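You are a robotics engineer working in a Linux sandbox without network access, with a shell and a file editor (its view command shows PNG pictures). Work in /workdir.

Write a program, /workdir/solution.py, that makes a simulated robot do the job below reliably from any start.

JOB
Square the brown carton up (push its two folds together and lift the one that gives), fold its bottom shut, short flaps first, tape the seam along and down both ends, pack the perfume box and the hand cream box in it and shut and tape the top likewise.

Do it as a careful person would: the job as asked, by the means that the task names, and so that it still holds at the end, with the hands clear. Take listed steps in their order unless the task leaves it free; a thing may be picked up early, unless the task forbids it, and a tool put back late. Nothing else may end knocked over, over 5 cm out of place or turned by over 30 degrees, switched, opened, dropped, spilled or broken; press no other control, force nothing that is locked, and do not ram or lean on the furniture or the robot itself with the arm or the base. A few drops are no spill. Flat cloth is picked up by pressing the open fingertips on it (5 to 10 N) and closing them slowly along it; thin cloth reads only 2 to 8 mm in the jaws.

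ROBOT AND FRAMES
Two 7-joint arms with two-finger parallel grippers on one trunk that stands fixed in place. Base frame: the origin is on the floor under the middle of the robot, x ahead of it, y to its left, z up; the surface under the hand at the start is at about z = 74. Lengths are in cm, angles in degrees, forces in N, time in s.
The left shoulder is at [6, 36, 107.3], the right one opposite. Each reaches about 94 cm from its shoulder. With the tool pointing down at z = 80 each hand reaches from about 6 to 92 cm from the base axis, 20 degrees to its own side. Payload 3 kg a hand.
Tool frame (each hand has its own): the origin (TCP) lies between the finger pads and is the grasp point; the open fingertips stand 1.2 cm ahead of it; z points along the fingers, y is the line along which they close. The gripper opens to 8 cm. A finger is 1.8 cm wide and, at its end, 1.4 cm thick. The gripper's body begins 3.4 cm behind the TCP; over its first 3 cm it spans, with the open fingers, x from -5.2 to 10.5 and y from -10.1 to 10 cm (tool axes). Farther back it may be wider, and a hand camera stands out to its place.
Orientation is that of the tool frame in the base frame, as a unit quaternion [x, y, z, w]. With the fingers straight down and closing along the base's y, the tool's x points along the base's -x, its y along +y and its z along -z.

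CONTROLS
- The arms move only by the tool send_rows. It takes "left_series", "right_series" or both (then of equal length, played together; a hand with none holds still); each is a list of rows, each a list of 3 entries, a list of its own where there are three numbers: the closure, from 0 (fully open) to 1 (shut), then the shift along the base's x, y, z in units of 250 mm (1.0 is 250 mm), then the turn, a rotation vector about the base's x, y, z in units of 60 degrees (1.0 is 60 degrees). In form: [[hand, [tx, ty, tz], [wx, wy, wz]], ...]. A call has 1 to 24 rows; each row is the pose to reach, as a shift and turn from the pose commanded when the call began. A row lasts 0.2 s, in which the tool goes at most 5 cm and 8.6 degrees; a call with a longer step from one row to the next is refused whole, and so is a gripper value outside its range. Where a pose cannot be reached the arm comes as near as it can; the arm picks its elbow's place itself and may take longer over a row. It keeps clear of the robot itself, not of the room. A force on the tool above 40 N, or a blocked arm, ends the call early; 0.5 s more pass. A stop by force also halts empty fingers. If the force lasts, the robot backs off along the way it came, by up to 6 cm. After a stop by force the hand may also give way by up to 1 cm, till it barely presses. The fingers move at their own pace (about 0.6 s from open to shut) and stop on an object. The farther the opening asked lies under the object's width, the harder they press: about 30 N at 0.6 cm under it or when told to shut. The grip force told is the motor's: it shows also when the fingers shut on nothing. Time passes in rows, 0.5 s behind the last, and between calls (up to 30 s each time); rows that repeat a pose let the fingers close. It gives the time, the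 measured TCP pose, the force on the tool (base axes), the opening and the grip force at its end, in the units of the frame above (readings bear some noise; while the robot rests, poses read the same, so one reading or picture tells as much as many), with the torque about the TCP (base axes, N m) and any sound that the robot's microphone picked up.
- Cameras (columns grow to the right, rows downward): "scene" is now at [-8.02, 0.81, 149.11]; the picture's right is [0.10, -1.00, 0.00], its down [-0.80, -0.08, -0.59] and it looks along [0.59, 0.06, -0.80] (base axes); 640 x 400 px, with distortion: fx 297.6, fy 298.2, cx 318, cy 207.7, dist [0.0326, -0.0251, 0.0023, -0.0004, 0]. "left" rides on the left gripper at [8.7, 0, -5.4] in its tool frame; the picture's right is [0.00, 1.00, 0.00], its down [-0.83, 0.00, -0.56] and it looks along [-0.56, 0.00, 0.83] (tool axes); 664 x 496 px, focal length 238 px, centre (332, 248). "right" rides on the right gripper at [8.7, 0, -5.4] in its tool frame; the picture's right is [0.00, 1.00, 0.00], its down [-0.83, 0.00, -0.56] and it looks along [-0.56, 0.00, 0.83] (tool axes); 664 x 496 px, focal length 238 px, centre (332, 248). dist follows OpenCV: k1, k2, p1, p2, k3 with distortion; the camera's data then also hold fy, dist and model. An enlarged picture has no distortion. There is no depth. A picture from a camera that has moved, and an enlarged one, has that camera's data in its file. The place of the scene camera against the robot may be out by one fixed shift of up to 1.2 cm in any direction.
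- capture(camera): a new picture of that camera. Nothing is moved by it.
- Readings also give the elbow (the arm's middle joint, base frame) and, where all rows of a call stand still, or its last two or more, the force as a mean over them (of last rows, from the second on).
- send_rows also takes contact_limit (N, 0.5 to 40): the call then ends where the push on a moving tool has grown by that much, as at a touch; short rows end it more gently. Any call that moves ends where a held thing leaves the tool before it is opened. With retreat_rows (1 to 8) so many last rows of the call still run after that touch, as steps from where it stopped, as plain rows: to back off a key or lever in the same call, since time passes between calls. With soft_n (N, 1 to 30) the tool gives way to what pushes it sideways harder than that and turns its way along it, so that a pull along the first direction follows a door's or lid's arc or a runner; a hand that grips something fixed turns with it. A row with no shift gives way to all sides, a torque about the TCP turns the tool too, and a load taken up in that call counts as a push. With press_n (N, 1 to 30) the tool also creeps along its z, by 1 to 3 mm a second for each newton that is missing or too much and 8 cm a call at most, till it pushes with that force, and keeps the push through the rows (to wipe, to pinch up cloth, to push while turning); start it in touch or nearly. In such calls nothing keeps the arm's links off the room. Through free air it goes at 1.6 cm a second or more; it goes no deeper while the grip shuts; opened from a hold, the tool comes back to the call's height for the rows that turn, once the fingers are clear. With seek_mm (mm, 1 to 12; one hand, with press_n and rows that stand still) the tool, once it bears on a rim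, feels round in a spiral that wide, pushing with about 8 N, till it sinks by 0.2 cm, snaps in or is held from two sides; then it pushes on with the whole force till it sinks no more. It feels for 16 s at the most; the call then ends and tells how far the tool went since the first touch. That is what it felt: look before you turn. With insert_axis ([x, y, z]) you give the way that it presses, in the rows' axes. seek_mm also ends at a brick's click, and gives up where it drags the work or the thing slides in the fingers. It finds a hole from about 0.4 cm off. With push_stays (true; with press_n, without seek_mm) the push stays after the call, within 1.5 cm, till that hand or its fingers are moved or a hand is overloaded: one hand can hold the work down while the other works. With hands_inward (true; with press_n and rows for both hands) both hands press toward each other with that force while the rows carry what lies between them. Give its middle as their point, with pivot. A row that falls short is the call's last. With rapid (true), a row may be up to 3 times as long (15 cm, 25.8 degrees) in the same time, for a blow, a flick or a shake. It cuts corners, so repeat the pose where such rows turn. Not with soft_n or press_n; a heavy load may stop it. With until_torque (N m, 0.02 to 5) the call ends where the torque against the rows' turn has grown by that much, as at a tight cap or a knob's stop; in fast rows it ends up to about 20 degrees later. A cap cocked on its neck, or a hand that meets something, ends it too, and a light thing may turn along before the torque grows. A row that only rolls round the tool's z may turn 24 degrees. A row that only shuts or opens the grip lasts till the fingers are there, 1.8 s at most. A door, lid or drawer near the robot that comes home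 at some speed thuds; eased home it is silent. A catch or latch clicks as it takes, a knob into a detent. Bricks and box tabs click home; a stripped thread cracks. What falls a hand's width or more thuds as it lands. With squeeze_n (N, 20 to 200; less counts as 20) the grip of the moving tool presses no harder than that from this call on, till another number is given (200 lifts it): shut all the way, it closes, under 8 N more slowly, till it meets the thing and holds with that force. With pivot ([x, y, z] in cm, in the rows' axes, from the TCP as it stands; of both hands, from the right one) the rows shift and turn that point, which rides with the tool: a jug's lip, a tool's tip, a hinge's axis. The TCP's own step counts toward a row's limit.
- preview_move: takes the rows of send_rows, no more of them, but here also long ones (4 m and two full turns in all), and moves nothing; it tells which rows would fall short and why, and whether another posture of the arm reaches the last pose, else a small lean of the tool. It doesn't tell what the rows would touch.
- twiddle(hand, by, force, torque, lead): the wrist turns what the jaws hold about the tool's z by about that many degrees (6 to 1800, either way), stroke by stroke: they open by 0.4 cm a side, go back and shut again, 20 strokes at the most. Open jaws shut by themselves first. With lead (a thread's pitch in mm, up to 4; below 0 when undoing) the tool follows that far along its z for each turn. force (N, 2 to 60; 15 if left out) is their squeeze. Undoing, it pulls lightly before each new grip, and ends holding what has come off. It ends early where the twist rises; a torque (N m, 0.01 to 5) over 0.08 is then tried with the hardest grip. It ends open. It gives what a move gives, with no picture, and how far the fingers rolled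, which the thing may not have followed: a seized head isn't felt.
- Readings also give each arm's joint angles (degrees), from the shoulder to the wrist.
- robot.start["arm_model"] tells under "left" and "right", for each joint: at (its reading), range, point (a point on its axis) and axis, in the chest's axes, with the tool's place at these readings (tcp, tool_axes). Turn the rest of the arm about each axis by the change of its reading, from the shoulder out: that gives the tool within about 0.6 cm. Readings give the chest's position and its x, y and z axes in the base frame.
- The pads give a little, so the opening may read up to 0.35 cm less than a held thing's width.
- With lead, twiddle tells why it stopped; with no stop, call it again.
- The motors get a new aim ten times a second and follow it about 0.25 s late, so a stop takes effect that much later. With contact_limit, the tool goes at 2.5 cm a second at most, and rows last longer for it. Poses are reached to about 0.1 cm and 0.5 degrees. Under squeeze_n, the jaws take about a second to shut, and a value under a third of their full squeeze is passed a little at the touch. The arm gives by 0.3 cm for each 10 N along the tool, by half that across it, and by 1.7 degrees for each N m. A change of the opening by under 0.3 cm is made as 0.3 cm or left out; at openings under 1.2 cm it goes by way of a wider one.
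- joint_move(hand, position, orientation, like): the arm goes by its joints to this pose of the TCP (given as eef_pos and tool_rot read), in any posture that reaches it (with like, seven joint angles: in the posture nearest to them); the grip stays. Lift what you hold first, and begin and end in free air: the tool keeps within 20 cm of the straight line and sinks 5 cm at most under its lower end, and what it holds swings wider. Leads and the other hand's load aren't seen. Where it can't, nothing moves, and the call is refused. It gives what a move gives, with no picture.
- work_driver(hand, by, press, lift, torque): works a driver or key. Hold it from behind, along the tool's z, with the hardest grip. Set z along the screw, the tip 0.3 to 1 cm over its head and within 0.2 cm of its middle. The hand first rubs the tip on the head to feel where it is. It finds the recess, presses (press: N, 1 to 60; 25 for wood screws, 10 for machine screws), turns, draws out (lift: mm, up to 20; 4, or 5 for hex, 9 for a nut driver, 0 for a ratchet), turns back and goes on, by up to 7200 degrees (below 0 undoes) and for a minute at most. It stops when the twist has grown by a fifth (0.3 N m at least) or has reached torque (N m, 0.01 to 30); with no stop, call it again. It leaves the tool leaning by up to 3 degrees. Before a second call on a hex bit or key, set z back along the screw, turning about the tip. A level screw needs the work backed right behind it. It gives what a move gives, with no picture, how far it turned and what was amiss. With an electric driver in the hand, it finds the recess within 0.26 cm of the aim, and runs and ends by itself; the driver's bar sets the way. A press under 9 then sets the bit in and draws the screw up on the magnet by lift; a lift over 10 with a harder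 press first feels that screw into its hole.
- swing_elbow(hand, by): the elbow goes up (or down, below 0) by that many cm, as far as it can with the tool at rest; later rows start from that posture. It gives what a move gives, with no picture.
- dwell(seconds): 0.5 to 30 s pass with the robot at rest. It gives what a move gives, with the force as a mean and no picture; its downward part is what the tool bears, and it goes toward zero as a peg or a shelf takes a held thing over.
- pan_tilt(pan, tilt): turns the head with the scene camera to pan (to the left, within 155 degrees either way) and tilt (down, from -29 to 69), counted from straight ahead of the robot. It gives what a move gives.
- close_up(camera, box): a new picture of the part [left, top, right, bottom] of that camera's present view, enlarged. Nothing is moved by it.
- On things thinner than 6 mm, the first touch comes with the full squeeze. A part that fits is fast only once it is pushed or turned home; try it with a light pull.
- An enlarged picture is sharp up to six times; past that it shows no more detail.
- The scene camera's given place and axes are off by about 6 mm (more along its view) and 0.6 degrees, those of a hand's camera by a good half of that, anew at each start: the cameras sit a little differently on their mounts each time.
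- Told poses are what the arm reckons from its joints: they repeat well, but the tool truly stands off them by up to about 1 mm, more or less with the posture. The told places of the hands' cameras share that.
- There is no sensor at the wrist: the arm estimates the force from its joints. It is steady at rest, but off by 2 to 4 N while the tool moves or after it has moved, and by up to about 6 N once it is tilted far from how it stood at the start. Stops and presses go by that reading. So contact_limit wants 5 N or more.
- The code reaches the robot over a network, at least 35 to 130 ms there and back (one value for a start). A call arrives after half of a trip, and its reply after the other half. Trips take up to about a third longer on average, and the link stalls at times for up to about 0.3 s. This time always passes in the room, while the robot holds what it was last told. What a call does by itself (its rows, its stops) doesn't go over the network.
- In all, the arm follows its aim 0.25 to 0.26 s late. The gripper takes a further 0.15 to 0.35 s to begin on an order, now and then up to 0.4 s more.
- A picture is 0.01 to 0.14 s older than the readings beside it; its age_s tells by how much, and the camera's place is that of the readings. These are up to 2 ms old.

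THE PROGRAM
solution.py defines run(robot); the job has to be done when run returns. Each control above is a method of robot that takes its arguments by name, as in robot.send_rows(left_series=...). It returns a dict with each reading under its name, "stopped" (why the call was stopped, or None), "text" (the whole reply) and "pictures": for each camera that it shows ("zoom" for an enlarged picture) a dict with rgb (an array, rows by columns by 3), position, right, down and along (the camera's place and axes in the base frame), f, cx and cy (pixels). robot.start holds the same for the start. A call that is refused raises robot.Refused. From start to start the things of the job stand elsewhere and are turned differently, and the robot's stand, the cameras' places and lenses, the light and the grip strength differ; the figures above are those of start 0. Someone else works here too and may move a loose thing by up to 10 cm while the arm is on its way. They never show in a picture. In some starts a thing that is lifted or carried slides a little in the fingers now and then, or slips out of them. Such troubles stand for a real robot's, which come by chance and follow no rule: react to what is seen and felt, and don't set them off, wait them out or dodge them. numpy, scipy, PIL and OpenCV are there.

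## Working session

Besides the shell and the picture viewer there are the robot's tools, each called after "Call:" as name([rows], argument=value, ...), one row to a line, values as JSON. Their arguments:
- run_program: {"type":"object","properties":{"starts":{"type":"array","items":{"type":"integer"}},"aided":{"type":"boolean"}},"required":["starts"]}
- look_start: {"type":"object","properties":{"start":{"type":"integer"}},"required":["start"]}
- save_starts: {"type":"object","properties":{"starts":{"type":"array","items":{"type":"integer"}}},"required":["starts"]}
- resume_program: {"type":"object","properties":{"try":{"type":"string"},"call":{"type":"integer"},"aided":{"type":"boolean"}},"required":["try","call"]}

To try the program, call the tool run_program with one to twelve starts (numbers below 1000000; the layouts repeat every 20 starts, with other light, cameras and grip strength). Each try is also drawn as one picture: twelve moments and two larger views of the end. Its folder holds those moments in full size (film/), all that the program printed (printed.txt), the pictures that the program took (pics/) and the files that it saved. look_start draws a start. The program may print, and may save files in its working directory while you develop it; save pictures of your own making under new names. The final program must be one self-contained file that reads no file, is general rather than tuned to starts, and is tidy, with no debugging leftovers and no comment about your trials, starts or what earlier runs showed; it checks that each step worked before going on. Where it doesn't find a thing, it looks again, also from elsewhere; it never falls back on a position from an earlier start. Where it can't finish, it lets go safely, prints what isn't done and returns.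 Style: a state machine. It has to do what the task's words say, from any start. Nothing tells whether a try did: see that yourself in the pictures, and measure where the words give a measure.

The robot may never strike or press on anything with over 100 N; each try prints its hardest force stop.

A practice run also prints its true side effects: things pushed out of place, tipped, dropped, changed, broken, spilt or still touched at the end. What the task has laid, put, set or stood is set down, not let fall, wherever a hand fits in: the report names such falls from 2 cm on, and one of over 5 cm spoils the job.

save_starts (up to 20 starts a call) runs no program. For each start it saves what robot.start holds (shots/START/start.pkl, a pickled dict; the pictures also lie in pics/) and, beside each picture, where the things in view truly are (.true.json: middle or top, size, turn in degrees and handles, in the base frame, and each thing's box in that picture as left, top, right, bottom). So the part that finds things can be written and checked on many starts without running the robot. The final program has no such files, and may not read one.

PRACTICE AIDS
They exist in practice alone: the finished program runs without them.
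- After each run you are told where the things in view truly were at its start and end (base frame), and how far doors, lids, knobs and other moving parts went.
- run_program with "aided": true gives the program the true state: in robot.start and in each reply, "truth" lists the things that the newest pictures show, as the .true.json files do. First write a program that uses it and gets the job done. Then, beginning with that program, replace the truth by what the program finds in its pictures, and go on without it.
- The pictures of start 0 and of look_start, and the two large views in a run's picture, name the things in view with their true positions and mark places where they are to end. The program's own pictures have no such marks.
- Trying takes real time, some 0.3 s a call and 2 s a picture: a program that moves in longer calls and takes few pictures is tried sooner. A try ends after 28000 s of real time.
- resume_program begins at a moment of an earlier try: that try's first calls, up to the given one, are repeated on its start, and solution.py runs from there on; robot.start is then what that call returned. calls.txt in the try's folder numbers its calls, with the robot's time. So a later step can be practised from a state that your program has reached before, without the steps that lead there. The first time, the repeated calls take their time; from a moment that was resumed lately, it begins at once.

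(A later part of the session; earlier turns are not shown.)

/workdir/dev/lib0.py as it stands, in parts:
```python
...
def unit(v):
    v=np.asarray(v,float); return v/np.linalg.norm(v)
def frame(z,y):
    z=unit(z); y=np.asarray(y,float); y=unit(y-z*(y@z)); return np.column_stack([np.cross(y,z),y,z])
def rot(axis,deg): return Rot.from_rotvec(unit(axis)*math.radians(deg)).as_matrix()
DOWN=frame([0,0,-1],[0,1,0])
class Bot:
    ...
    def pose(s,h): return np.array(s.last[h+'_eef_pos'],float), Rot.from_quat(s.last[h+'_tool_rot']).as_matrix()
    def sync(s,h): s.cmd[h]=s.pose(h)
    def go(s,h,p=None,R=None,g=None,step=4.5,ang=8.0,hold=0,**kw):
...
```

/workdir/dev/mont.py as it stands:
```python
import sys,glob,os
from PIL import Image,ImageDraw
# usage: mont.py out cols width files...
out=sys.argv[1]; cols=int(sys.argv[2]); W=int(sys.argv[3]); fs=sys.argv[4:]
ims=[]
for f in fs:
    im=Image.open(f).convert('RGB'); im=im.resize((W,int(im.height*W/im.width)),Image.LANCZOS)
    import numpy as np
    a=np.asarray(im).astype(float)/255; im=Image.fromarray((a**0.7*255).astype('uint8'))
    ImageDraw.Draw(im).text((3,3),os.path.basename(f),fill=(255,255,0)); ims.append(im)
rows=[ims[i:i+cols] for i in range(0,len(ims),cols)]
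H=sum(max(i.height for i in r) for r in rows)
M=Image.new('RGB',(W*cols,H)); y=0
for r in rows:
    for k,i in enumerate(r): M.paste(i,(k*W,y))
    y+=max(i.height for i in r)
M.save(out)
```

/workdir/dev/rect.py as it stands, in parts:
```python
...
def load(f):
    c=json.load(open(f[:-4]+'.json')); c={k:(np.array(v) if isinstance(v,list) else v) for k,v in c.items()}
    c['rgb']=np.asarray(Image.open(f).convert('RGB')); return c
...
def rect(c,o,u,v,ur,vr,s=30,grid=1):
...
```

View /workdir/dev/a.png

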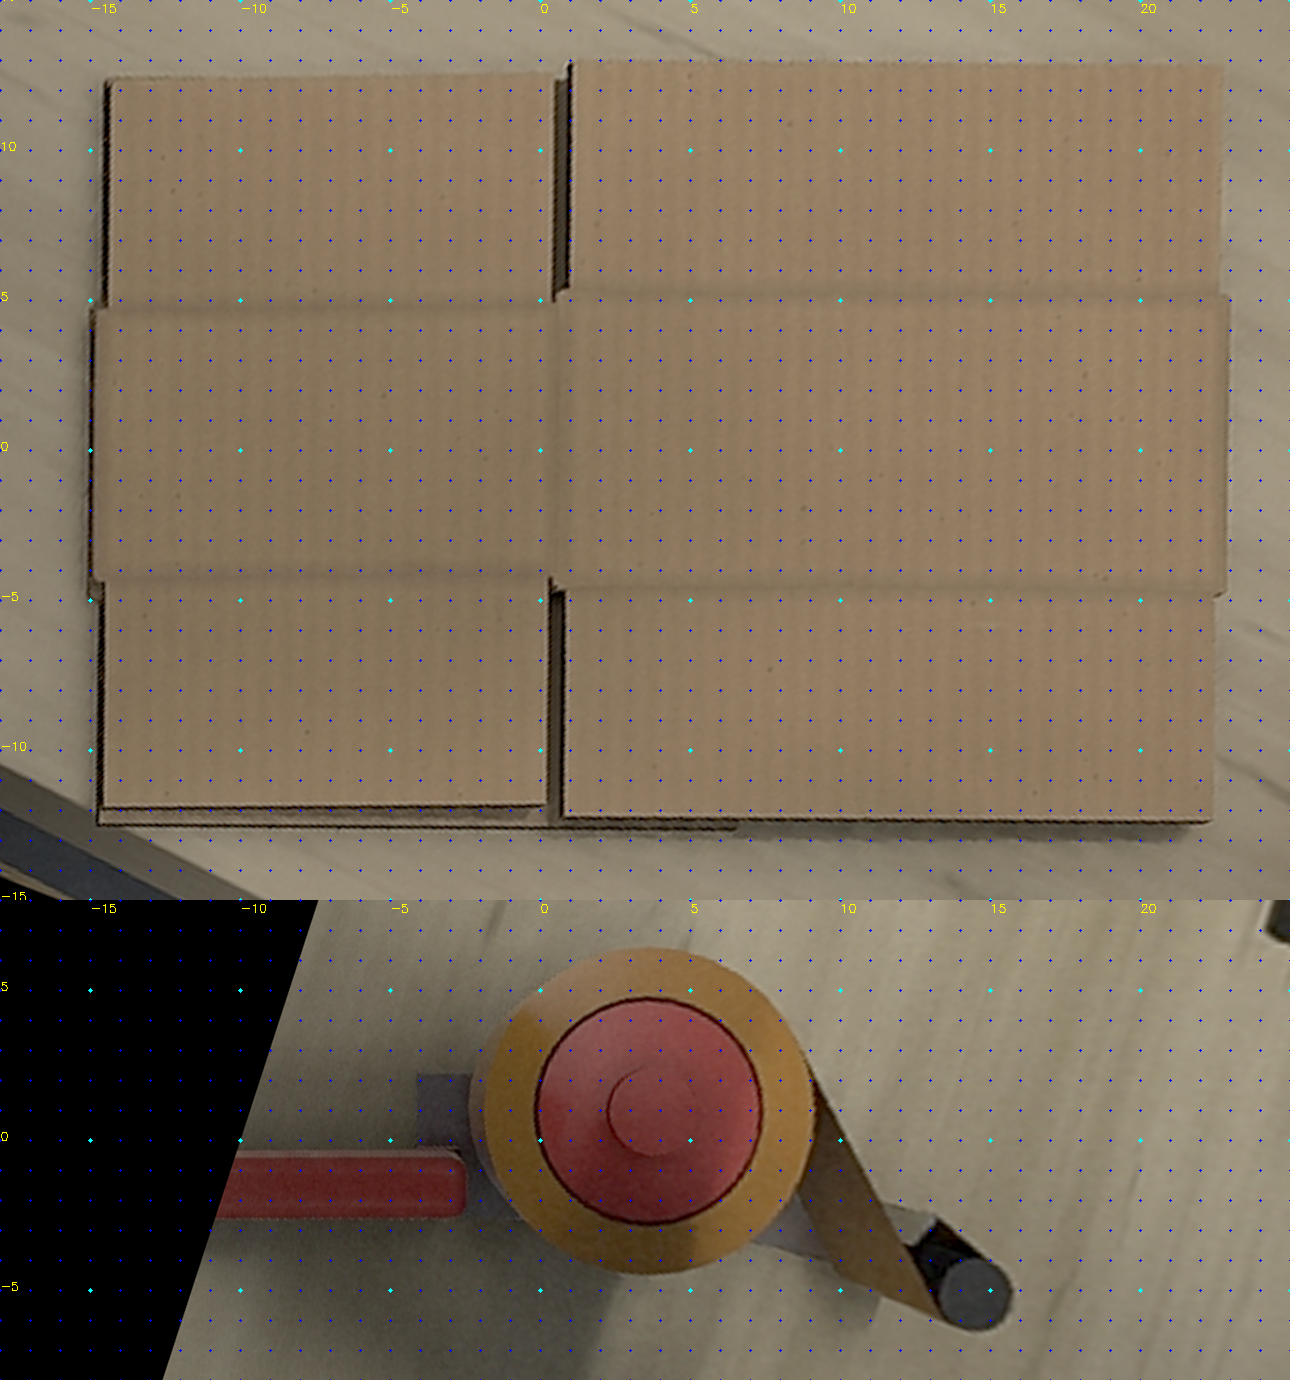

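```bash
cd /workdir; cat >> dev/lib0.py <<'E'
CAM_P=np.array([8.7,0,-5.4]); CAM_A=unit([-0.562,0,0.827])
def proj(c,P):
    d=np.asarray(P,float)-c['position']; z=d@c['along']; x=d@c['right']/z; y=d@c['down']/z
    if 'dist' in c:
        k1,k2,p1,p2,k3=c['dist']; r=x*x+y*y; k=1+k1*r+k2*r*r+k3*r**3
        x,y=x*k+2*p1*x*y+p2*(r+2*x*x),y*k+p1*(r+2*y*y)+2*p2*x*y
    return np.stack([c['cx']+c['f']*x,c['cy']+c.get('fy',c['f'])*y],-1)
def camdict(b,cam):
    if cam=='scene': return b.scene
    p,R=b.pose(cam)
    return dict(position=p+R@CAM_P,right=R[:,1],down=R@np.array([-0.827,0,-0.562]),along=R@CAM_A,f=238.4,cx=332,cy=248)
def zoom(b,cam,P,half):
    if not hasattr(b,'scene'): b.scene=b.r.start['pictures'].get('scene') or b.r.capture(camera='scene')['pictures']['scene']
    c=camdict(b,cam); q=proj(c,P); w=half*c['f']/((np.array(P)-c['position'])@c['along'])
    W,H=(640,400) if cam=='scene' else (664,496)
    box=[int(max(0,q[0]-w)),int(max(0,q[1]-w*.75)),int(min(W,q[0]+w)),int(min(H,q[1]+w*.75))]
    try:
        r=b.r.close_up(camera=cam,box=box)
    except Exception as e:
        print('zoom refused',box,e); return
    b.truth={t['name']:t for t in r.get('truth',[])}
    return r
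def look_from(b,h,C,T,yhint=(0,1,0)):
    a=unit(np.array(T,float)-C); F=frame(a,yhint); R=F@frame(CAM_A,[0,1,0]).T
    return b.go(h,np.array(C)-R@CAM_P,R)
def truth(r): return {t['name']:t for t in r.get('truth',[])}
def st(b,tag,*hs):
    r=b.last
    for h in hs: print(tag,h[0],'t=%.1f'%r['time'],'p',r[h+'_eef_pos'],'F',r[h+'_wrist_force'],'T',r[h+'_ft_torque'],'w',r[h+'_grip_width'],r[h+'_gripper_force'],r.get('sound',''))
def yawv(a): a=math.radians(a); return np.array([math.cos(a),math.sin(a),0]),np.array([-math.sin(a),math.cos(a),0])
Z=np.array([0,0,1.])
E
cat dev/lib0.py > solution.py; cat >> solution.py <<'E'
def run(robot):
    b=Bot(robot); T=truth(robot.start); g=T['red tape gun']; c=np.array(g['centre']); u,v=yawv(g['yaw'])
    G=lambda x,y,z: c+u*x+v*y+Z*z
    look_from(b,'right',G(3.6,1,28),G(3.6,1,0),v); robot.capture(camera='right'); zoom(b,'right',G(0,0,0),18)
    look_from(b,'right',G(14,-4,22),G(14,-4,0),v); zoom(b,'right',G(13,-4,0),7)
    look_from(b,'right',G(-9,-1.5,22),G(-9,-1.5,0),v); zoom(b,'right',G(-8,-1.5,0),9)
    look_from(b,'right',G(14,10,18),G(14,-4,0),v); zoom(b,'right',G(13,-4,0),7)
    R=frame(-Z,v)
    b.go('right',G(-6,-1.6,15),R)
    b.go('right',G(-7,-1.6,8),R); b.go('right',G(-7,-1.6,0),R,contact_limit=10); st(b,'down','right')
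    b.go('right',g=1,hold=5); st(b,'grip','right'); print(b.last['text'])
    robot.capture(camera='right')
    b.go('right',b.cmd['right'][0]+Z*12,step=1,hold=3); st(b,'lift','right')
    robot.capture(camera='right'); zoom(b,'scene',G(0,0,10),22); print(b.truth.get('red tape gun'))
    b.last=robot.dwell(seconds=10); st(b,'dwell','right')
    zoom(b,'scene',G(0,0,10),22); print(b.truth.get('red tape gun'))
E
```

```text
(no output)
```

Call:
run_program(starts=[3], aided=true)

```text
start 3: the program ran to its end; ended at 34 s after 19 calls; force stops 0; side effects: parcel gun is still touched; picture: runs/004_start3/film.png
truly, at the start (base frame, cm): brown carton middle [45.5, -8.5, 74.2], turned -90.0 degrees; perfume box middle [49.5, 28.8, 76.4], turned -154.0 degrees; brown carton inside top [41.2, -8.5, 81.8], turned -90.0 degrees; hand cream box middle [55.3, 18.2, 76.2], turned -149.0 degrees; brown carton back top flap middle [54.1, -23.5, 75.1], turned to 0.0 degrees (shut 90.0, open 0.0); wooden tray middle [52.4, 23.5, 74.6], turned -61.0 degrees; brown carton back wall middle [45.5, -23.5, 75.1], turned to 178.0 degrees (shut 90.0, open 0.0); brown carton front top flap middle [54.1, -8.5, 74.2], turned to 0.0 degrees (shut 90.0, open 0.0); brown carton left top flap middle [53.7, -5.0, 74.8], turned to 0.0 degrees (shut 90.0, open 0.0); brown carton left wall middle [45.5, -5.0, 74.8], turned to 2.0 degrees (shut 90.0, open 0.0); carton leaflet middle [85.5, -16.0, 87.3], turned -90.0 degrees; brown carton back bottom flap middle [36.8, -23.5, 75.1], turned to 0.0 degrees (shut 90.0, open 0.0); brown carton front bottom flap middle [36.8, -8.5, 74.2], turned to 0.0 degrees (shut 90.0, open 0.0); brown carton left bottom flap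 middle [37.2, -5.0, 74.8], turned to 0.0 degrees (shut 90.0, open 0.0); red tape gun middle [47.6, -47.0, 76.9], turned 0.0 degrees
truly, at the end (base frame, cm): brown carton middle [45.5, -8.5, 74.2], turned -90.0 degrees; perfume box middle [49.5, 28.8, 76.4], turned -154.0 degrees; brown carton inside top [41.2, -8.5, 81.8], turned -90.0 degrees; hand cream box middle [55.3, 18.2, 76.2], turned -149.0 degrees; red tape gun middle [47.6, -46.9, 88.9], turned 0.0 degrees; brown carton right bottom flap middle [37.2, -27.0, 74.4], turned to -0.0 degrees (shut 90.0, open 0.0); brown carton right wall middle [45.5, -27.0, 74.4], turned to 2.0 degrees (shut 90.0, open 0.0); wooden tray middle [52.4, 23.5, 74.6], turned -61.0 degrees; brown carton back bottom flap middle [36.8, -23.5, 75.1], turned to 0.0 degrees (shut 90.0, open 0.0); brown carton back wall middle [45.5, -23.5, 75.1], turned to 178.0 degrees (shut 90.0, open 0.0); brown carton right top flap middle [53.7, -27.0, 74.4], turned to -0.0 degrees (shut 90.0, open 0.0); brown carton back top flap middle [54.1, -23.5, 75.1], turned to 0.0 degrees (shut 90.0, open 0.0); brown carton left top flap middle [53.7, -5.0, 74.8], turned to 0.0 degrees (shut 90.0, open 0.0); brown carton left wall middle [45.5, -5.0, 74.8], turned to 2.0 degrees (shut 90.0, open 0.0); brown carton front top flap middle [54.1, -8.5, 74.2], turned to 0.0 degrees (shut 90.0, open 0.0); brown carton left bottom flap middle [37.2, -5.0, 74.8], turned to 0.0 degrees (shut 90.0, open 0.0)
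truly, parts that move: brown carton back top flap turns from 90 (shut) to 0 (open) degrees: 0 at the start, 0 to 0 on the way, 0 at the end; brown carton back wall turns from 90 (shut) to 0 (open) degrees: 178 at the start, 178 to 178 on the way, 178 at the end; brown carton front top flap turns from 90 (shut) to 0 (open) degrees: 0 at the start, 0 to 0 on the way, 0 at the end; brown carton left top flap turns from 90 (shut) to 0 (open) degrees: 0 at the start, 0 to 0 on the way, 0 at the end; brown carton left wall turns from 90 (shut) to 0 (open) degrees: 2 at the start, 2 to 2 on the way, 2 at the end; brown carton back bottom flap turns from 90 (shut) to 0 (open) degrees: 0 at the start, 0 to 0 on the way, 0 at the end; brown carton front bottom flap turns from 90 (shut) to 0 (open) degrees: 0 at the start, 0 to 0 on the way, 0 at the end; brown carton left bottom flap turns from 90 (shut) to 0 (open) degrees: 0 at the start, 0 to 0 on the way, 0 at the end
down r t=16.0 p [40.56, -48.63, 76.93] F [0.3, -0.3, 1.5] T [0.05, 0.37, 0.33] w 8.0 0.2 
grip r t=18.6 p [40.54, -48.6, 76.88] F [0.3, -1.2, 2.3] T [0.12, 0.58, 0.28] w 2.2 45.3 
time: 18.6
left_eef_pos: [56.7, 22.9, 100.68]
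left_tool_rot: [0.0, 1.0, 0.0, 0.0]
left_wrist_force: [-2.0, -0.3, 0.1]
left_mean force: [-1.77, -0.05, 0.0]
left_ft_torque: [-0.01, -0.42, 0.15]
left_grip_width: 8.0
left_gripper_force: 0.0
left_joint angles: [9.8, 0.3, 4.7, 128.3, 0.0, 51.4, 14.5]
left_elbow: [14.11, 33.9, 138.89]
right_eef_pos: [40.54, -48.6, 76.88]
right_tool_rot: [-0.001, 1.0, -0.001, -0.001]
right_wrist_force: [0.3, -1.2, 2.3]
right_mean force: [-0.37, 0.36, 1.96]
right_ft_torque: [0.12, 0.58, 0.28]
right_grip_width: 2.2
right_gripper_force: 45.3
right_joint angles: [-8.6, 16.8, -6.5, 158.5, 20.2, 5.1, -35.0]
right_elbow: [22.72, -39.4, 135.18]
right joints allow a turn about the tool's z of: [190.0, -240.0]
chest position: [0.0, -0.03, 107.31]
chest axes: [[1.0, 0.0, 0.0], [0.0, 1.0, 0.0001], [0.0, -0.0001, 1.0]]
head pan, tilt: [8.1, 52.7]
lift r t=23.1 p [40.61, -48.55, 88.91] F [0.1, 0.8, -2.3] T [-0.03, 0.51, 0.28] w 2.2 44.9 
{'name': 'red tape gun', 'centre': [47.6, -46.9, 89.0], 'size': [30.7, 12.5, 5.8], 'yaw': 0.0, 'tilt': 0, 'foot_top_z': [86.0, 91.9], 'handles': [[38.3, -48.6, 88.9]]}
dwell r t=34.0 p [40.63, -48.58, 88.86] F [0.8, -0.1, -3.4] T [0.02, 0.61, 0.32] w 2.2 44.7 
{'name': 'red tape gun', 'centre': [47.6, -46.9, 88.9], 'size': [30.7, 12.5, 5.8], 'yaw': 0.0, 'tilt': 0, 'foot_top_z': [86.0, 91.9], 'handles': [[38.2, -48.6, 88.9]]}
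```

```bash
cd /workdir; cat > dev/last.sh <<'E'
#!/bin/bash
# last.sh cols width [from] [count]: montage of the newest run's own pictures
d=$(ls -d /workdir/runs/* | sort -t/ -k4,4n | tail -1); [ -n "$RUN" ] && d=$(ls -d /workdir/runs/${RUN}_*)
fs=$(ls $d/pics/*.png | grep -v '/000_' | tail -n +${3:-1} | head -n ${4:-100})
python3 /workdir/dev/mont.py /workdir/dev/a.png $1 $2 $fs; echo $d; echo $fs | wc -w
E
chmod +x dev/last.sh; dev/last.sh 3 600
```

```text
/workdir/runs/004_start3
9
```

View /workdir/dev/a.png

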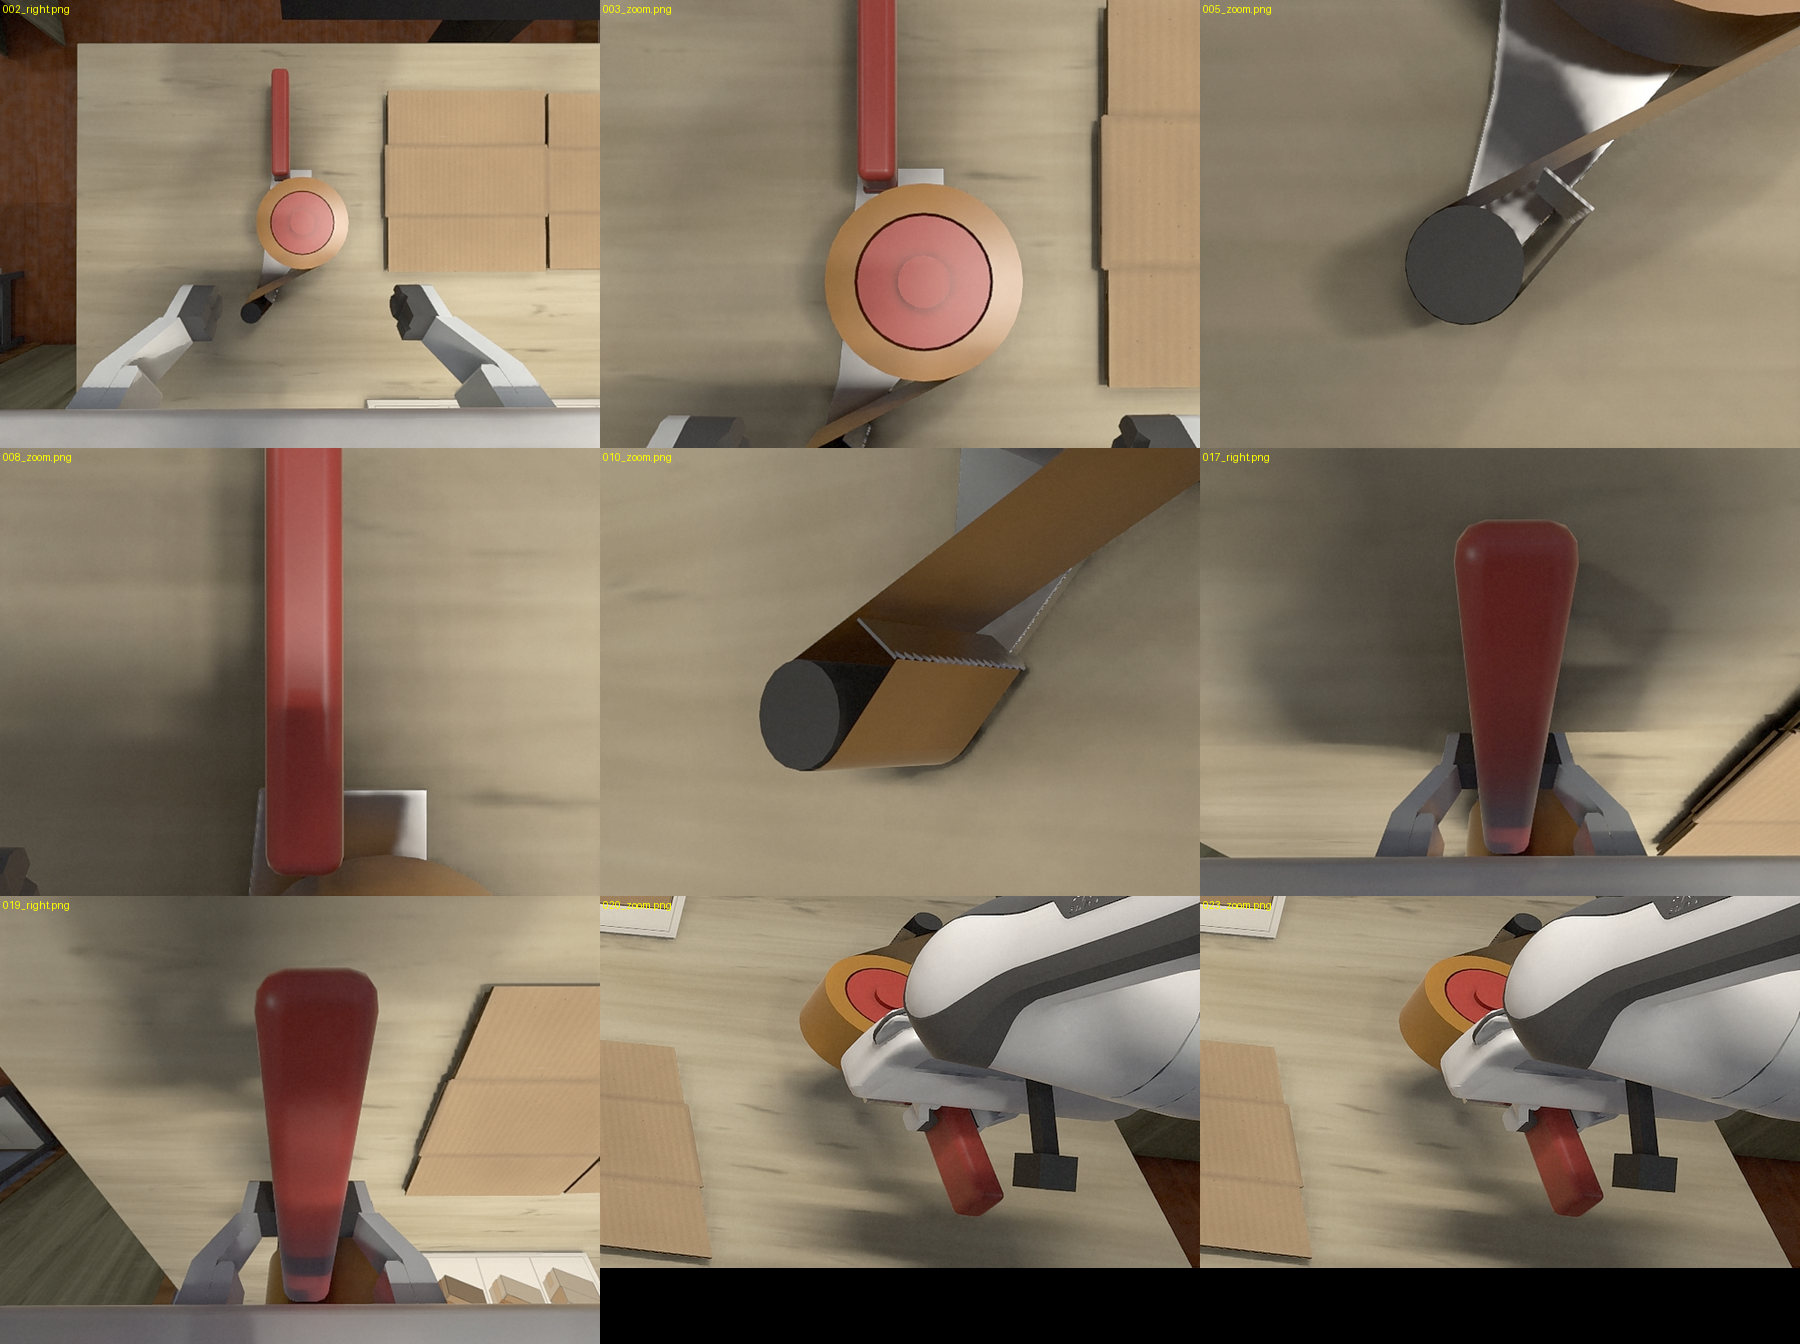

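```bash
cd /workdir; cat dev/lib0.py > solution.py; cat >> solution.py <<'E'
def run(robot):
    b=Bot(robot)
    # left hand posed, right camera looks along the left tool's y, then x
    b.go('right',[50,-40,105],DOWN)
    b.go('left',[50,15,95],DOWN,g=1)
    look_from(b,'right',np.array([50,-30,103.]),[50,15,103],(-1,0,0)); print(b.last['text'][:600]); zoom(b,'right',[50,15,105],22)
    b.go('left',[50,15,95],rot(Z,-90)@DOWN); zoom(b,'right',[50,15,105],22)
    b.go('left',g=0,hold=5); zoom(b,'right',[50,15,98],12)
    b.go('left',[50,15,95],rot([1,0,0],-90)@rot(Z,-90)@DOWN,g=1); zoom(b,'right',[50,15,95],16)
    b.go('left',[50,25,105],DOWN)
    # probe the table with a tilted hand
    b.go('right',[50,-30,100],DOWN,g=1)
    for ax,a in [((0,1,0),0),((0,1,0),-30),((0,1,0),-45),((0,1,0),20),((0,1,0),40),((0,1,0),50),((0,1,0),60),((0,1,0),75),((1,0,0),20),((1,0,0),35),((1,0,0),-35)]:
        R=rot(Z,90)@rot(ax,a)@DOWN
        b.go('right',[70,-5,90],R); b.go('right',[70,-5,70],contact_limit=6)
        print('PROBE',ax,a,b.last['right_eef_pos'],b.last['right_wrist_force'],b.last['right_ft_torque'],np.round(b.pose('right')[1][:,2],2))
        b.go('right',[70,-5,92])
E
```

```text
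(no output)
```

Call:
run_program(starts=[9])

```text
start 9: the program ran to its end; ended at 138 s after 45 calls; force stops 0; side effects: none; picture: runs/005_start9/film.png
truly, at the start (base frame, cm): brown carton middle [50.8, -7.4, 74.2], turned -25.0 degrees; perfume box middle [58.0, 21.4, 76.4], turned 85.0 degrees; brown carton inside top [49.0, -11.3, 81.8], turned -25.0 degrees; hand cream box middle [46.0, 22.0, 76.2], turned 90.0 degrees; wooden tray middle [52.0, 21.7, 74.6], turned 177.0 degrees; brown carton back bottom flap middle [60.8, -21.6, 75.1], turned to 0.0 degrees (shut 90.0, open 0.0); brown carton back wall middle [64.4, -13.7, 75.1], turned to 178.0 degrees (shut 90.0, open 0.0); brown carton front bottom flap middle [47.1, -15.3, 74.2], turned to 0.0 degrees (shut 90.0, open 0.0); brown carton left bottom flap middle [44.1, -13.5, 74.8], turned to 0.0 degrees (shut 90.0, open 0.0); red tape gun middle [54.2, -50.5, 76.9], turned -11.0 degrees; brown carton left top flap middle [51.0, 1.5, 74.8], turned to 0.0 degrees (shut 90.0, open 0.0); brown carton back top flap middle [68.0, -5.9, 75.1], turned to 0.0 degrees (shut 90.0, open 0.0); brown carton front top flap middle [54.4, 0.4, 74.2], turned to 0.0 degrees (shut 90.0, open 0.0); brown carton left wall middle [47.6, -6.0, 74.8], turned to 2.0 degrees (shut 90.0, open 0.0)
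truly, at the end (base frame, cm): brown carton middle [50.7, -7.6, 74.2], turned -24.0 degrees; perfume box middle [58.0, 21.4, 76.4], turned 85.0 degrees; brown carton inside top [49.0, -11.5, 81.9], turned -24.0 degrees; hand cream box middle [46.0, 22.0, 76.2], turned 90.0 degrees; brown carton back top flap middle [67.9, -5.8, 75.1], turned to 0.4 degrees (shut 90.0, open 0.0); wooden tray middle [52.0, 21.7, 74.6], turned 177.0 degrees; brown carton back wall middle [64.4, -13.7, 75.1], turned to 178.0 degrees (shut 90.0, open 0.0); carton leaflet middle [96.1, -6.8, 87.3], turned -94.0 degrees; brown carton front top flap middle [54.2, 0.3, 74.2], turned to 0.0 degrees (shut 90.0, open 0.0); brown carton back bottom flap middle [60.9, -21.6, 75.1], turned to 0.0 degrees (shut 90.0, open 0.0); brown carton left top flap middle [50.8, 1.3, 74.8], turned to 0.0 degrees (shut 90.0, open 0.0); brown carton left wall middle [47.5, -6.2, 74.8], turned to 2.0 degrees (shut 90.0, open 0.0); brown carton front bottom flap middle [47.2, -15.5, 74.2], turned to -0.0 degrees (shut 90.0, open 0.0); brown carton left bottom flap middle [44.2, -13.8, 74.8], turned to 0.0 degrees (shut 90.0, open 0.0)
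truly, parts that move: brown carton back bottom flap turns from 90 (shut) to 0 (open) degrees: 0 at the start, 0 to 0 on the way, 0 at the end; brown carton back wall turns from 90 (shut) to 0 (open) degrees: 178 at the start, 178 to 178 on the way, 178 at the end; brown carton front bottom flap turns from 90 (shut) to 0 (open) degrees: 0 at the start, 0 to 0 on the way, -0 at the end; brown carton left bottom flap turns from 90 (shut) to 0 (open) degrees: 0 at the start, 0 to 0 on the way, 0 at the end; brown carton left top flap turns from 90 (shut) to 0 (open) degrees: 0 at the start, 0 to 0 on the way, 0 at the end; brown carton back top flap turns from 90 (shut) to 0 (open) degrees: 0 at the start, 0 to 0.4 on the way, 0.4 at the end; brown carton front top flap turns from 90 (shut) to 0 (open) degrees: 0 at the start, 0 to 0 on the way, 0 at the end; brown carton left wall turns from 90 (shut) to 0 (open) degrees: 2 at the start, 2 to 2 on the way, 2 at the end
time: 6.7
left_eef_pos: [50.03, 15.09, 95.09]
left_tool_rot: [0.001, 1.0, 0.0, 0.001]
left_wrist_force: [-1.8, -1.3, 1.1]
left_ft_torque: [0.1, -0.14, -0.14]
left_grip_width: 0.0
left_gripper_force: 32.4
left_joint angles: [12.9, -0.1, 12.5, 138.4, 0.0, 41.6, 25.4]
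left_elbow: [13.4, 32.5, 138.89]
right_eef_pos: [49.93, -20.65, 107.22]
right_tool_rot: [-0.625, 0.625, 0.33, 0.331]
right_wrist_force: [2.4, -2.9, 1.0]
right_ft_torque: [0.13, 0.29, 0.16]
right_grip_width: 7.99
right_gripper_force: 0.0
right_joint angles: [38.0, -15.6, -34.4, 141.5, 56.1, 61.4, -118.6]
right_elbow: [7.31, -40.9, 13
STOP stopped in row 4 (right hand): the force on the tool changed by as much as was asked; the commanded pose now lies on the row's line, as far along as the tool got
PROBE (0, 1, 0) 0 [70.02, -5.03, 76.31] [1.9, 0.7, 2.0] [-0.04, 0.44, -0.06] [-0. -0. -1.]
STOP stopped in row 4 (right hand): the force on the tool changed by as much as was asked; the commanded pose now lies on the row's line, as far along as the tool got
PROBE (0, 1, 0) -30 [69.99, -4.9, 76.6] [2.1, -2.2, 1.9] [0.37, 0.47, 0.18] [ 0.01  0.5  -0.86]
STOP stopped in row 4 (right hand): the force on the tool changed by as much as was asked; the commanded pose now lies on the row's line, as far along as the tool got
PROBE (0, 1, 0) -45 [69.99, -5.04, 78.14] [3.6, -2.0, 4.1] [0.1, 0.4, 0.24] [-0.01  0.7  -0.71]
STOP stopped in row 4 (right hand): the force on the tool changed by as much as was asked; the commanded pose now lies on the row's line, as far along as the tool got
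PROBE (0, 1, 0) 20 [70.0, -5.07, 76.51] [2.1, -0.1, 1.6] [0.03, 0.32, -0.21] [-0.   -0.33 -0.94]
STOP stopped in row 4 (right hand): the force on the tool changed by as much as was asked; the commanded pose now lies on the row's line, as far along as the tool got
PROBE (0, 1, 0) 40 [69.98, -4.95, 76.56] [0.5, 1.2, 2.0] [-0.06, 0.21, -0.07] [ 0.01 -0.65 -0.76]
PROBE (0, 1, 0) 50 [69.8, -5.15, 81.02] [2.6, 3.5, -0.2] [-0.38, 0.22, -0.17] [ 0.   -0.77 -0.64]
PROBE (0, 1, 0) 60 [69.68, -5.39, 82.97] [3.3, 0.5, -0.2] [-0.16, 0.33, -0.34] [ 0.   -0.76 -0.65]
PROBE (0, 1, 0) 75 [69.51, -5.4, 83.72] [3.4, 3.1, 0.5] [-0.27, 0.34, -0.34] [ 0.01 -0.77 -0.63]
PROBE (1, 0, 0) 20 [69.46, -5.51, 82.56] [1.5, 0.5, 1.5] [-0.04, 0.37, 0.15] [-0.31  0.41 -0.86]
PROBE (1, 0, 0) 35 [69.41, -5.46, 82.56] [4.9, 0.1, 0.2] [0.1, 0.48, 0.31] [-0.52  0.41 -0.75]
PROBE (1, 0, 0) -35 [69.44, -5.47, 82.56] [-1.0, -1.9, 1.6] [0.12, 0.23, 0.11] [ 0.53  0.41 -0.74]
```

```bash
cd /workdir; cd dev; python3 -c "
from rect import *
import glob
fs=sorted(glob.glob('../runs/005_start9/pics/*zoom.png'))
o=[50.03,15.09,95.09]
A=[rect(load(f),o,[1,0,0],[0,0,1],(-14,14),(-4,26),22) for f in fs[:2]]
B=rect(load(fs[2]),o,[1,0,0],[0,0,1],(-11,11),(-4,8),28)
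C=rect(load(fs[3]),o,[1,0,0],[0,0,1],(-11,11),(-6,6),28)
Image.fromarray(np.vstack([np.hstack(A),np.hstack([B,C])[:,:1232]])).save('a.png')
print([a.shape for a in A],B.shape)
"
```

```text
[(660, 616, 3), (660, 616, 3)] (336, 616, 3)
```

View /workdir/dev/a.png

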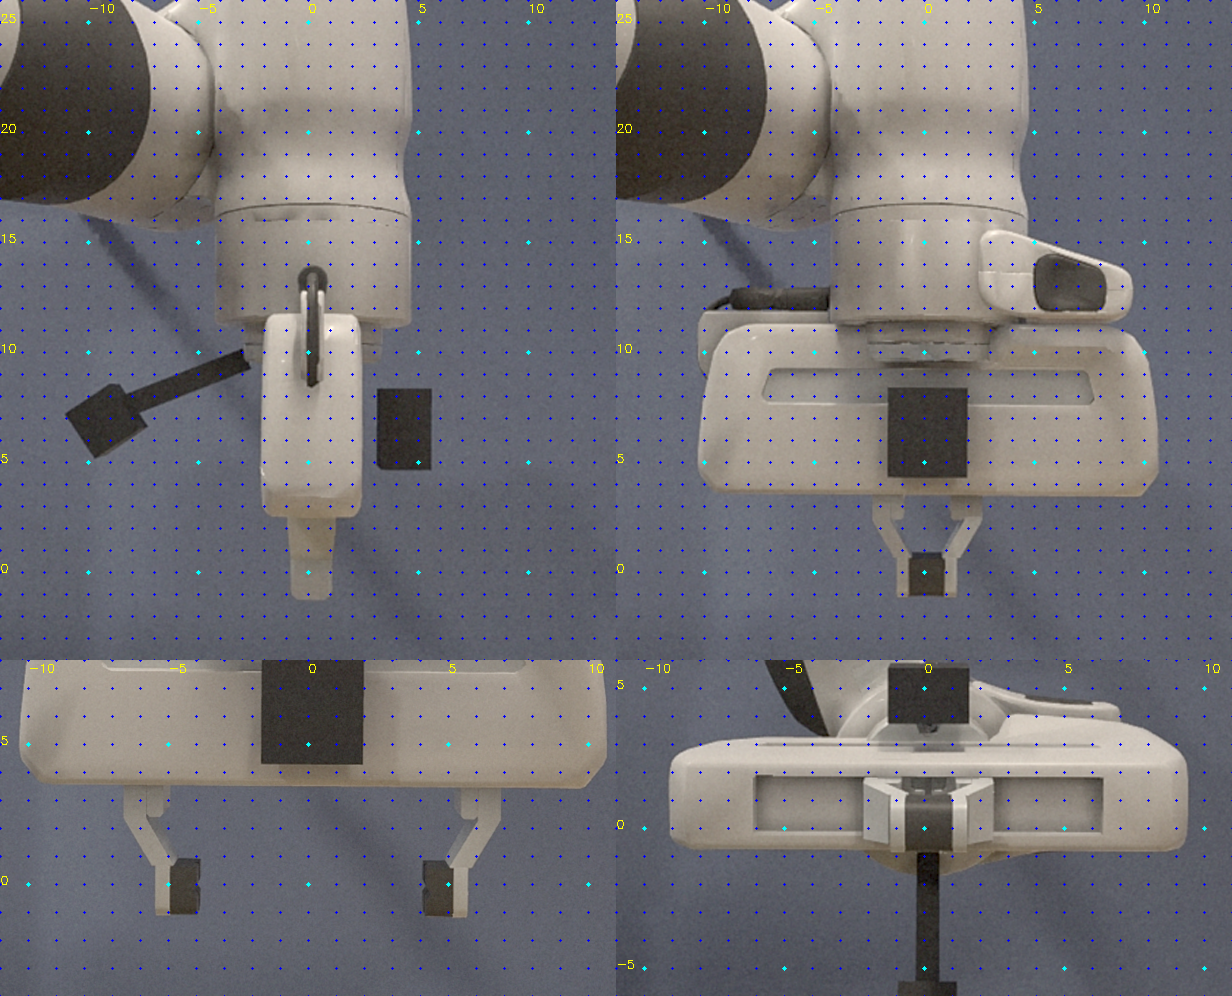

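```bash
cd /workdir; cat >> dev/lib0.py <<'E'
def play(b,paths,**kw):
    """paths: {hand:[(p,R) or (p,R,g)]} waypoints of equal count; interpolated jointly"""
    step=kw.pop('step',4.5); ang=kw.pop('ang',8.0); hold=kw.pop('hold',0)
    hs=list(paths); cur={h:(*b.cmd[h],b.grip[h]) for h in hs}; rows={h:[] for h in hs}
    for i in range(len(paths[hs[0]])):
        n=1; seg={}
        for h in hs:
            w=paths[h][i]; p0,R0,g0=cur[h]
            p=p0 if w[0] is None else np.array(w[0],float); R=R0 if w[1] is None else w[1]; g=w[2] if len(w)>2 else g0
            rv=Rot.from_matrix(R@R0.T).as_rotvec(); seg[h]=(p0,R0,p-p0,rv,g); cur[h]=(p,R,g)
            n=max(n,math.ceil(np.linalg.norm(p-p0)/step-1e-6),math.ceil(np.degrees(np.linalg.norm(rv))/ang-1e-6))
        for h in hs:
            p0,R0,d,rv,g=seg[h]
            rows[h]+=[(p0+d*k/n,Rot.from_rotvec(rv*k/n).as_matrix()@R0,g) for k in range(1,n+1)]
    for h in hs: rows[h]+=[rows[h][-1]]*hold
    for k in range(0,len(rows[hs[0]]),24):
        args={}
        for h in hs:
            a,A=b.cmd[h]
            args[h+'_series']=[[float(g),list((q-a)/25),list(np.degrees(Rot.from_matrix(Q@A.T).as_rotvec())/60)] for q,Q,g in rows[h][k:k+24]]
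        b.last=b.r.send_rows(**args,**kw)
        for h in hs:
            q,Q,g=rows[h][k:k+24][-1]; b.cmd[h]=(q,Q); b.grip[h]=g
            p,R=b.pose(h); e=np.linalg.norm(p-q); ea=np.degrees(Rot.from_matrix(R@Q.T).magnitude())
            if not b.last['stopped'] and (e>0.6 or ea>3): print('SHORT',h,round(e,1),round(ea,1),b.last[h+'_joint angles'],[l for l in b.last['text'].split('\n') if ':' not in l[:32] or 'short' in l]); b.sync(h)
        if b.last['stopped']:
            if 'as much as was asked' not in b.last['stopped']: print('STOP',b.last['stopped'])
            for h in hs: b.sync(h)
            break
    return b.last
def _go(s,h,p=None,R=None,g=None,**kw): return play(s,{h:[(p,R) if g is None else (p,R,g)]},**kw)
Bot.go=_go
def angles(b,tag=''):
    T=b.truth; o=[]
    for n,t in T.items():
        if 'now' in t: o.append(''.join(w[0] for w in n.split()[2:]).replace('bb','Kb').replace('bt','Kt').replace('bw','Kw')+'=%.0f'%t['now'])
    print('ANG',tag,'t=%.0f'%b.last['time'],' '.join(sorted(o)),'| in',{k:v for k,v in T.get('brown carton inside',{}).items() if k in('top','yaw')},{k:v for k,v in T.get('brown carton',{}).items() if k in('centre','yaw','tilt')})
def shot(b,P,half=25,tag='',cam='scene'):
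    zoom(b,cam,P,half); angles(b,tag)
E
cat dev/lib0.py > solution.py; cat >> solution.py <<'E'
def run(robot):
    b=Bot(robot); T=truth(robot.start); t=T['brown carton inside']; u,v=yawv(t['yaw'])
    o=np.array(T['brown carton left wall']['pivot'])-15*u; o[2]=74
    C=lambda x,y,z: o+u*x+v*y+Z*z
    RL=frame(-Z,np.cross(-Z,-u)); RR=frame(-Z,np.cross(-Z,u))   # cameras outward
    print(RL[:,0],RR[:,0])
    play(b,{'left':[(C(-2.5,0,12),RL,1),(C(-2.5,0,1.35),RL)],'right':[(C(39.5,0,12),RR,1),(C(39.5,0,1.35),RR)]})
    st(b,'down','left','right')
    b.go('left',C(-0.8,0,1.35),step=.5)
    b.go('right',C(36.5,0,1.35),contact_limit=6,step=0.2); st(b,'touch','left','right')
    r0=(b.cmd['right'][0]-o)@u; print('r0',r0,(b.cmd['left'][0]-o)@u)
    shot(b,C(18,0,5),28,'touch')
    def arc(a): a=math.radians(a); return C(r0-15+15*math.cos(a)-0.1,0,1.35+15*(math.sin(a)-math.sin(math.radians(2))))
    for a0,a1 in[(2,10),(10,25),(25,48)]:
        play(b,{'right':[(arc(a),RR) for a in np.linspace(a0,a1,7)[1:]]},hold=2); st(b,a1,'left','right'); shot(b,C(18,0,5),28,a1)
    # shift right while tilting the hands outward
    def tip(P,R,side,tilt):  # inner tip corner at P
        Q=rot(v,side*tilt)@R; return (P-Q@np.array([-0.9,0,1.15]),Q)
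    def corner(a): return arc(a)+RR@np.array([-0.9,0,1.15])
    pl=b.cmd['left'][0]+RL@np.array([-0.9,0,1.15])
    L=[];Rr=[]
    for k in np.linspace(0,1,9)[1:]:
        L.append(tip(pl+u*6*k+Z*0.9*k,RL,-1,30*k)); Rr.append(tip(corner(48+12*k)+u*6*k-Z*0.5*k,RR,1,35*k))
    play(b,{'left':L,'right':Rr},hold=2); st(b,60,'left','right'); shot(b,C(18,0,5),28,60)
    for a0,a1 in[(60,75),(75,90)]:
        play(b,{'right':[tip(corner(a)+u*6-Z*1.0,RR,1,35) for a in np.linspace(a0,a1,7)[1:]]},hold=2); st(b,a1,'left','right'); shot(b,C(18,0,5),28,a1)
    play(b,{'right':[tip(corner(a)+u*6-Z*1.0,RR,1,35) for a in np.linspace(90,40,12)[1:]]},hold=2); st(b,a1,'left','right'); shot(b,C(18,0,5),28,'back')
    b.last=robot.dwell(seconds=20); shot(b,C(18,0,5),28,'later')
    print(json.dumps([t for n,t in b.truth.items() if 'wall' in n or n=='brown carton']))
E
```

```text
(no output)
```

Call:
run_program(starts=[3], aided=true)

```text
start 3: the program ran to its end; ended at 46 s after 20 calls; force stops 1, the hardest at 49 N; side effects: parcel left is still touched; picture: runs/006_start3/film.png
truly, at the start (base frame, cm): brown carton middle [45.5, -8.5, 74.2], turned -90.0 degrees; perfume box middle [49.5, 28.8, 76.4], turned -154.0 degrees; brown carton inside top [41.2, -8.5, 81.8], turned -90.0 degrees; hand cream box middle [55.3, 18.2, 76.2], turned -149.0 degrees; brown carton back top flap middle [54.1, -23.5, 75.1], turned to 0.0 degrees (shut 90.0, open 0.0); wooden tray middle [52.4, 23.5, 74.6], turned -61.0 degrees; brown carton back wall middle [45.5, -23.5, 75.1], turned to 178.0 degrees (shut 90.0, open 0.0); brown carton front top flap middle [54.1, -8.5, 74.2], turned to 0.0 degrees (shut 90.0, open 0.0); brown carton left top flap middle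 [53.7, -5.0, 74.8], turned to 0.0 degrees (shut 90.0, open 0.0); brown carton left wall middle [45.5, -5.0, 74.8], turned to 2.0 degrees (shut 90.0, open 0.0); carton leaflet middle [85.5, -16.0, 87.3], turned -90.0 degrees; brown carton back bottom flap middle [36.8, -23.5, 75.1], turned to 0.0 degrees (shut 90.0, open 0.0); brown carton front bottom flap middle [36.8, -8.5, 74.2], turned to 0.0 degrees (shut 90.0, open 0.0); brown carton left bottom flap middle [37.2, -5.0, 74.8], turned to 0.0 degrees (shut 90.0, open 0.0); red tape gun middle [47.6, -47.0, 76.9], turned 0.0 degrees
truly, at the end (base frame, cm): brown carton middle [45.6, -12.6, 74.2], turned -90.0 degrees; perfume box middle [49.5, 28.8, 76.4], turned -154.0 degrees; brown carton inside top [41.3, -12.6, 81.8], turned -90.0 degrees; hand cream box middle [55.3, 18.2, 76.2], turned -149.0 degrees; brown carton left wall middle [45.5, -9.0, 74.8], turned to 2.0 degrees (shut 90.0, open 0.0); brown carton right wall middle [45.6, -31.1, 74.4], turned to 2.0 degrees (shut 90.0, open 0.0); red tape gun middle [47.6, -47.0, 76.9], turned 0.0 degrees; brown carton left top flap middle [53.8, -9.0, 74.8], turned to 0.2 degrees (shut 90.0, open 0.0); brown carton left bottom flap middle [37.3, -9.1, 74.8], turned to 0.2 degrees (shut 90.0, open 0.0); brown carton back wall middle [45.6, -27.5, 75.1], turned to 178.0 degrees (shut 90.0, open 0.0); brown carton right bottom flap middle [37.4, -31.1, 74.4], turned to -0.0 degrees (shut 90.0, open 0.0); brown carton front top flap middle [54.2, -12.5, 74.2], turned to 0.1 degrees (shut 90.0, open 0.0); brown carton front bottom flap middle [36.9, -12.6, 74.2], turned to 0.1 degrees (shut 90.0, open 0.0); brown carton back bottom flap middle [37.0, -27.6, 75.1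], turned to 0.4 degrees (shut 90.0, open 0.0); brown carton back top flap middle [54.2, -27.5, 75.1], turned to 0.4 degrees (shut 90.0, open 0.0); wooden tray middle [52.4, 23.5, 74.6], turned -61.0 degrees
truly, parts that move: brown carton back top flap turns from 90 (shut) to 0 (open) degrees: 0 at the start, 0 to 0.4 on the way, 0.4 at the end; brown carton back wall turns from 90 (shut) to 0 (open) degrees: 178 at the start, 178 to 178 on the way, 178 at the end; brown carton front top flap turns from 90 (shut) to 0 (open) degrees: 0 at the start, -0.2 to 0.1 on the way, 0.1 at the end; brown carton left top flap turns from 90 (shut) to 0 (open) degrees: 0 at the start, 0 to 0.2 on the way, 0.2 at the end; brown carton left wall turns from 90 (shut) to 0 (open) degrees: 2 at the start, 2 to 2 on the way, 2 at the end; brown carton back bottom flap turns from 90 (shut) to 0 (open) degrees: 0 at the start, 0 to 0.4 on the way, 0.4 at the end; brown carton front bottom flap turns from 90 (shut) to 0 (open) degrees: 0 at the start, -0.2 to 0.1 on the way, 0.1 at the end; brown carton left bottom flap turns from 90 (shut) to 0 (open) degrees: 0 at the start, 0 to 0.2 on the way, 0.2 at the end
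 
48 r t=14.7 p [45.53, -31.99, 85.67] F [0.1, 1.6, 1.8] T [-0.07, 0.06, 0.12] w 1.0 0.1 
ANG 48 t=15 Kbf=0 Ktf=0 Kw=178 fbf=0 ftf=0 lbf=0 ltf=0 lw=2 | in {'top': [41.4, -7.0, 81.8], 'yaw': -90.0} {'centre': [45.6, -7.0, 74.2], 'yaw': -90.0, 'tilt': 0}
SHORT left 1.7 1.5 [-5.7, 45.5, 37.9, 134.9, -13.8, -4.2, -54.9] ["left joints allow a turn about the tool's z of: [200.0, -240.0]", "right joints allow a turn about the tool's z of: [260.0, -60.0]"]
60 l t=17.4 p [45.73, -0.61, 75.55] F [-1.1, 2.2, 2.0] T [-0.22, -0.2, 0.11] w 0.0 34.5 
60 r t=17.4 p [45.56, -34.27, 86.56] F [0.1, 0.9, 0.3] T [-0.18, 0.13, 0.03] w 0.0 0.1 
ANG 60 t=17 Kbf=0 Ktf=0 Kw=178 fbf=0 ftf=0 lbf=0 ltf=0 lw=2 | in {'top': [41.3, -12.5, 81.8], 'yaw': -90.0} {'centre': [45.5, -12.5, 74.2], 'yaw': -90.0, 'tilt': 0}
75 l t=19.7 p [45.72, -0.6, 75.55] F [-0.8, 1.7, 1.4] T [-0.23, -0.19, 0.11] w 0.0 34.8 
75 r t=19.7 p [45.56, -30.62, 87.6] F [0.2, -0.6, 0.2] T [0.05, 0.02, 0.13] w 0.0 0.1 
ANG 75 t=20 Kbf=0 Ktf=0 Kw=178 fbf=0 ftf=0 lbf=0 ltf=0 lw=2 rbf=-0 | in {'top': [41.3, -12.6, 81.8], 'yaw': -90.0} {'centre': [45.5, -12.5, 74.2], 'yaw': -90.0, 'tilt': 0}
90 l t=22.1 p [45.72, -0.6, 75.55] F [-1.0, 1.8, 1.1] T [-0.22, -0.2, 0.12] w 0.0 34.9 
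90 r t=22.1 p [45.56, -26.76, 88.12] F [0.6, 1.3, 1.4] T [-0.11, 0.15, 0.18] w 0.0 0.1 
ANG 90 t=22 Kbf=0 Ktf=0 Kw=178 fbf=0 ftf=0 lbf=0 ltf=0 lw=2 | in {'top': [41.3, -12.6, 81.8], 'yaw': -90.0} {'centre': [45.5, -12.5, 74.2], 'yaw': -90.0, 'tilt': 0}
90 l t=25.4 p [45.72, -0.6, 75.54] F [-1.0, 1.7, 1.0] T [-0.21, -0.19, 0.13] w 0.0 34.8 
90 r t=25.4 p [45.54, -38.24, 82.75] F [0.9, -0.2, 0.1] T [-0.08, 0.06, 0.13] w 0.0 0.1 
ANG back t=25 Kbf=0 Ktf=0 Kw=178 fbf=0 ftf=0 lbf=0 ltf=0 lw=2 | in {'top': [41.3, -12.6, 81.8], 'yaw': -90.0} {'centre': [45.6, -12.6, 74.2], 'yaw': -90.0, 'tilt': 0}
ANG later t=46 Kbf=0 Ktf=0 Kw=178 fbf=0 ftf=0 lbf=0 ltf=0 lw=2 rbf=-0 | in {'top': [41.3, -12.6, 81.8], 'yaw': -90.0} {'centre': [45.6, -12.6, 74.2], 'yaw': -90.0, 'tilt': 0}
[{"name": "brown carton", "centre": [45.6, -12.6, 74.2], "size": [22.0, 9.6, 0.4], "yaw": -90.0, "tilt": 0, "foot_top_z": [74.0, 74.3]}, {"name": "brown carton left wall", "centre": [45.5, -9.0, 74.8], "moves": "turns", "axis": [-1.0, 0.0, 0.0], "pivot": [45.6, -16.5, 74.9], "now": 2.0, "shut_open": [90.0, 0.0]}, {"name": "brown carton back wall", "centre": [45.6, -27.5, 75.1], "moves": "turns", "axis": [-1.0, 0.0, 0.0], "pivot": [45.6, -38.5, 74.9], "now": 178.0, "shut_open": [90.0, 0.0]}]
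```

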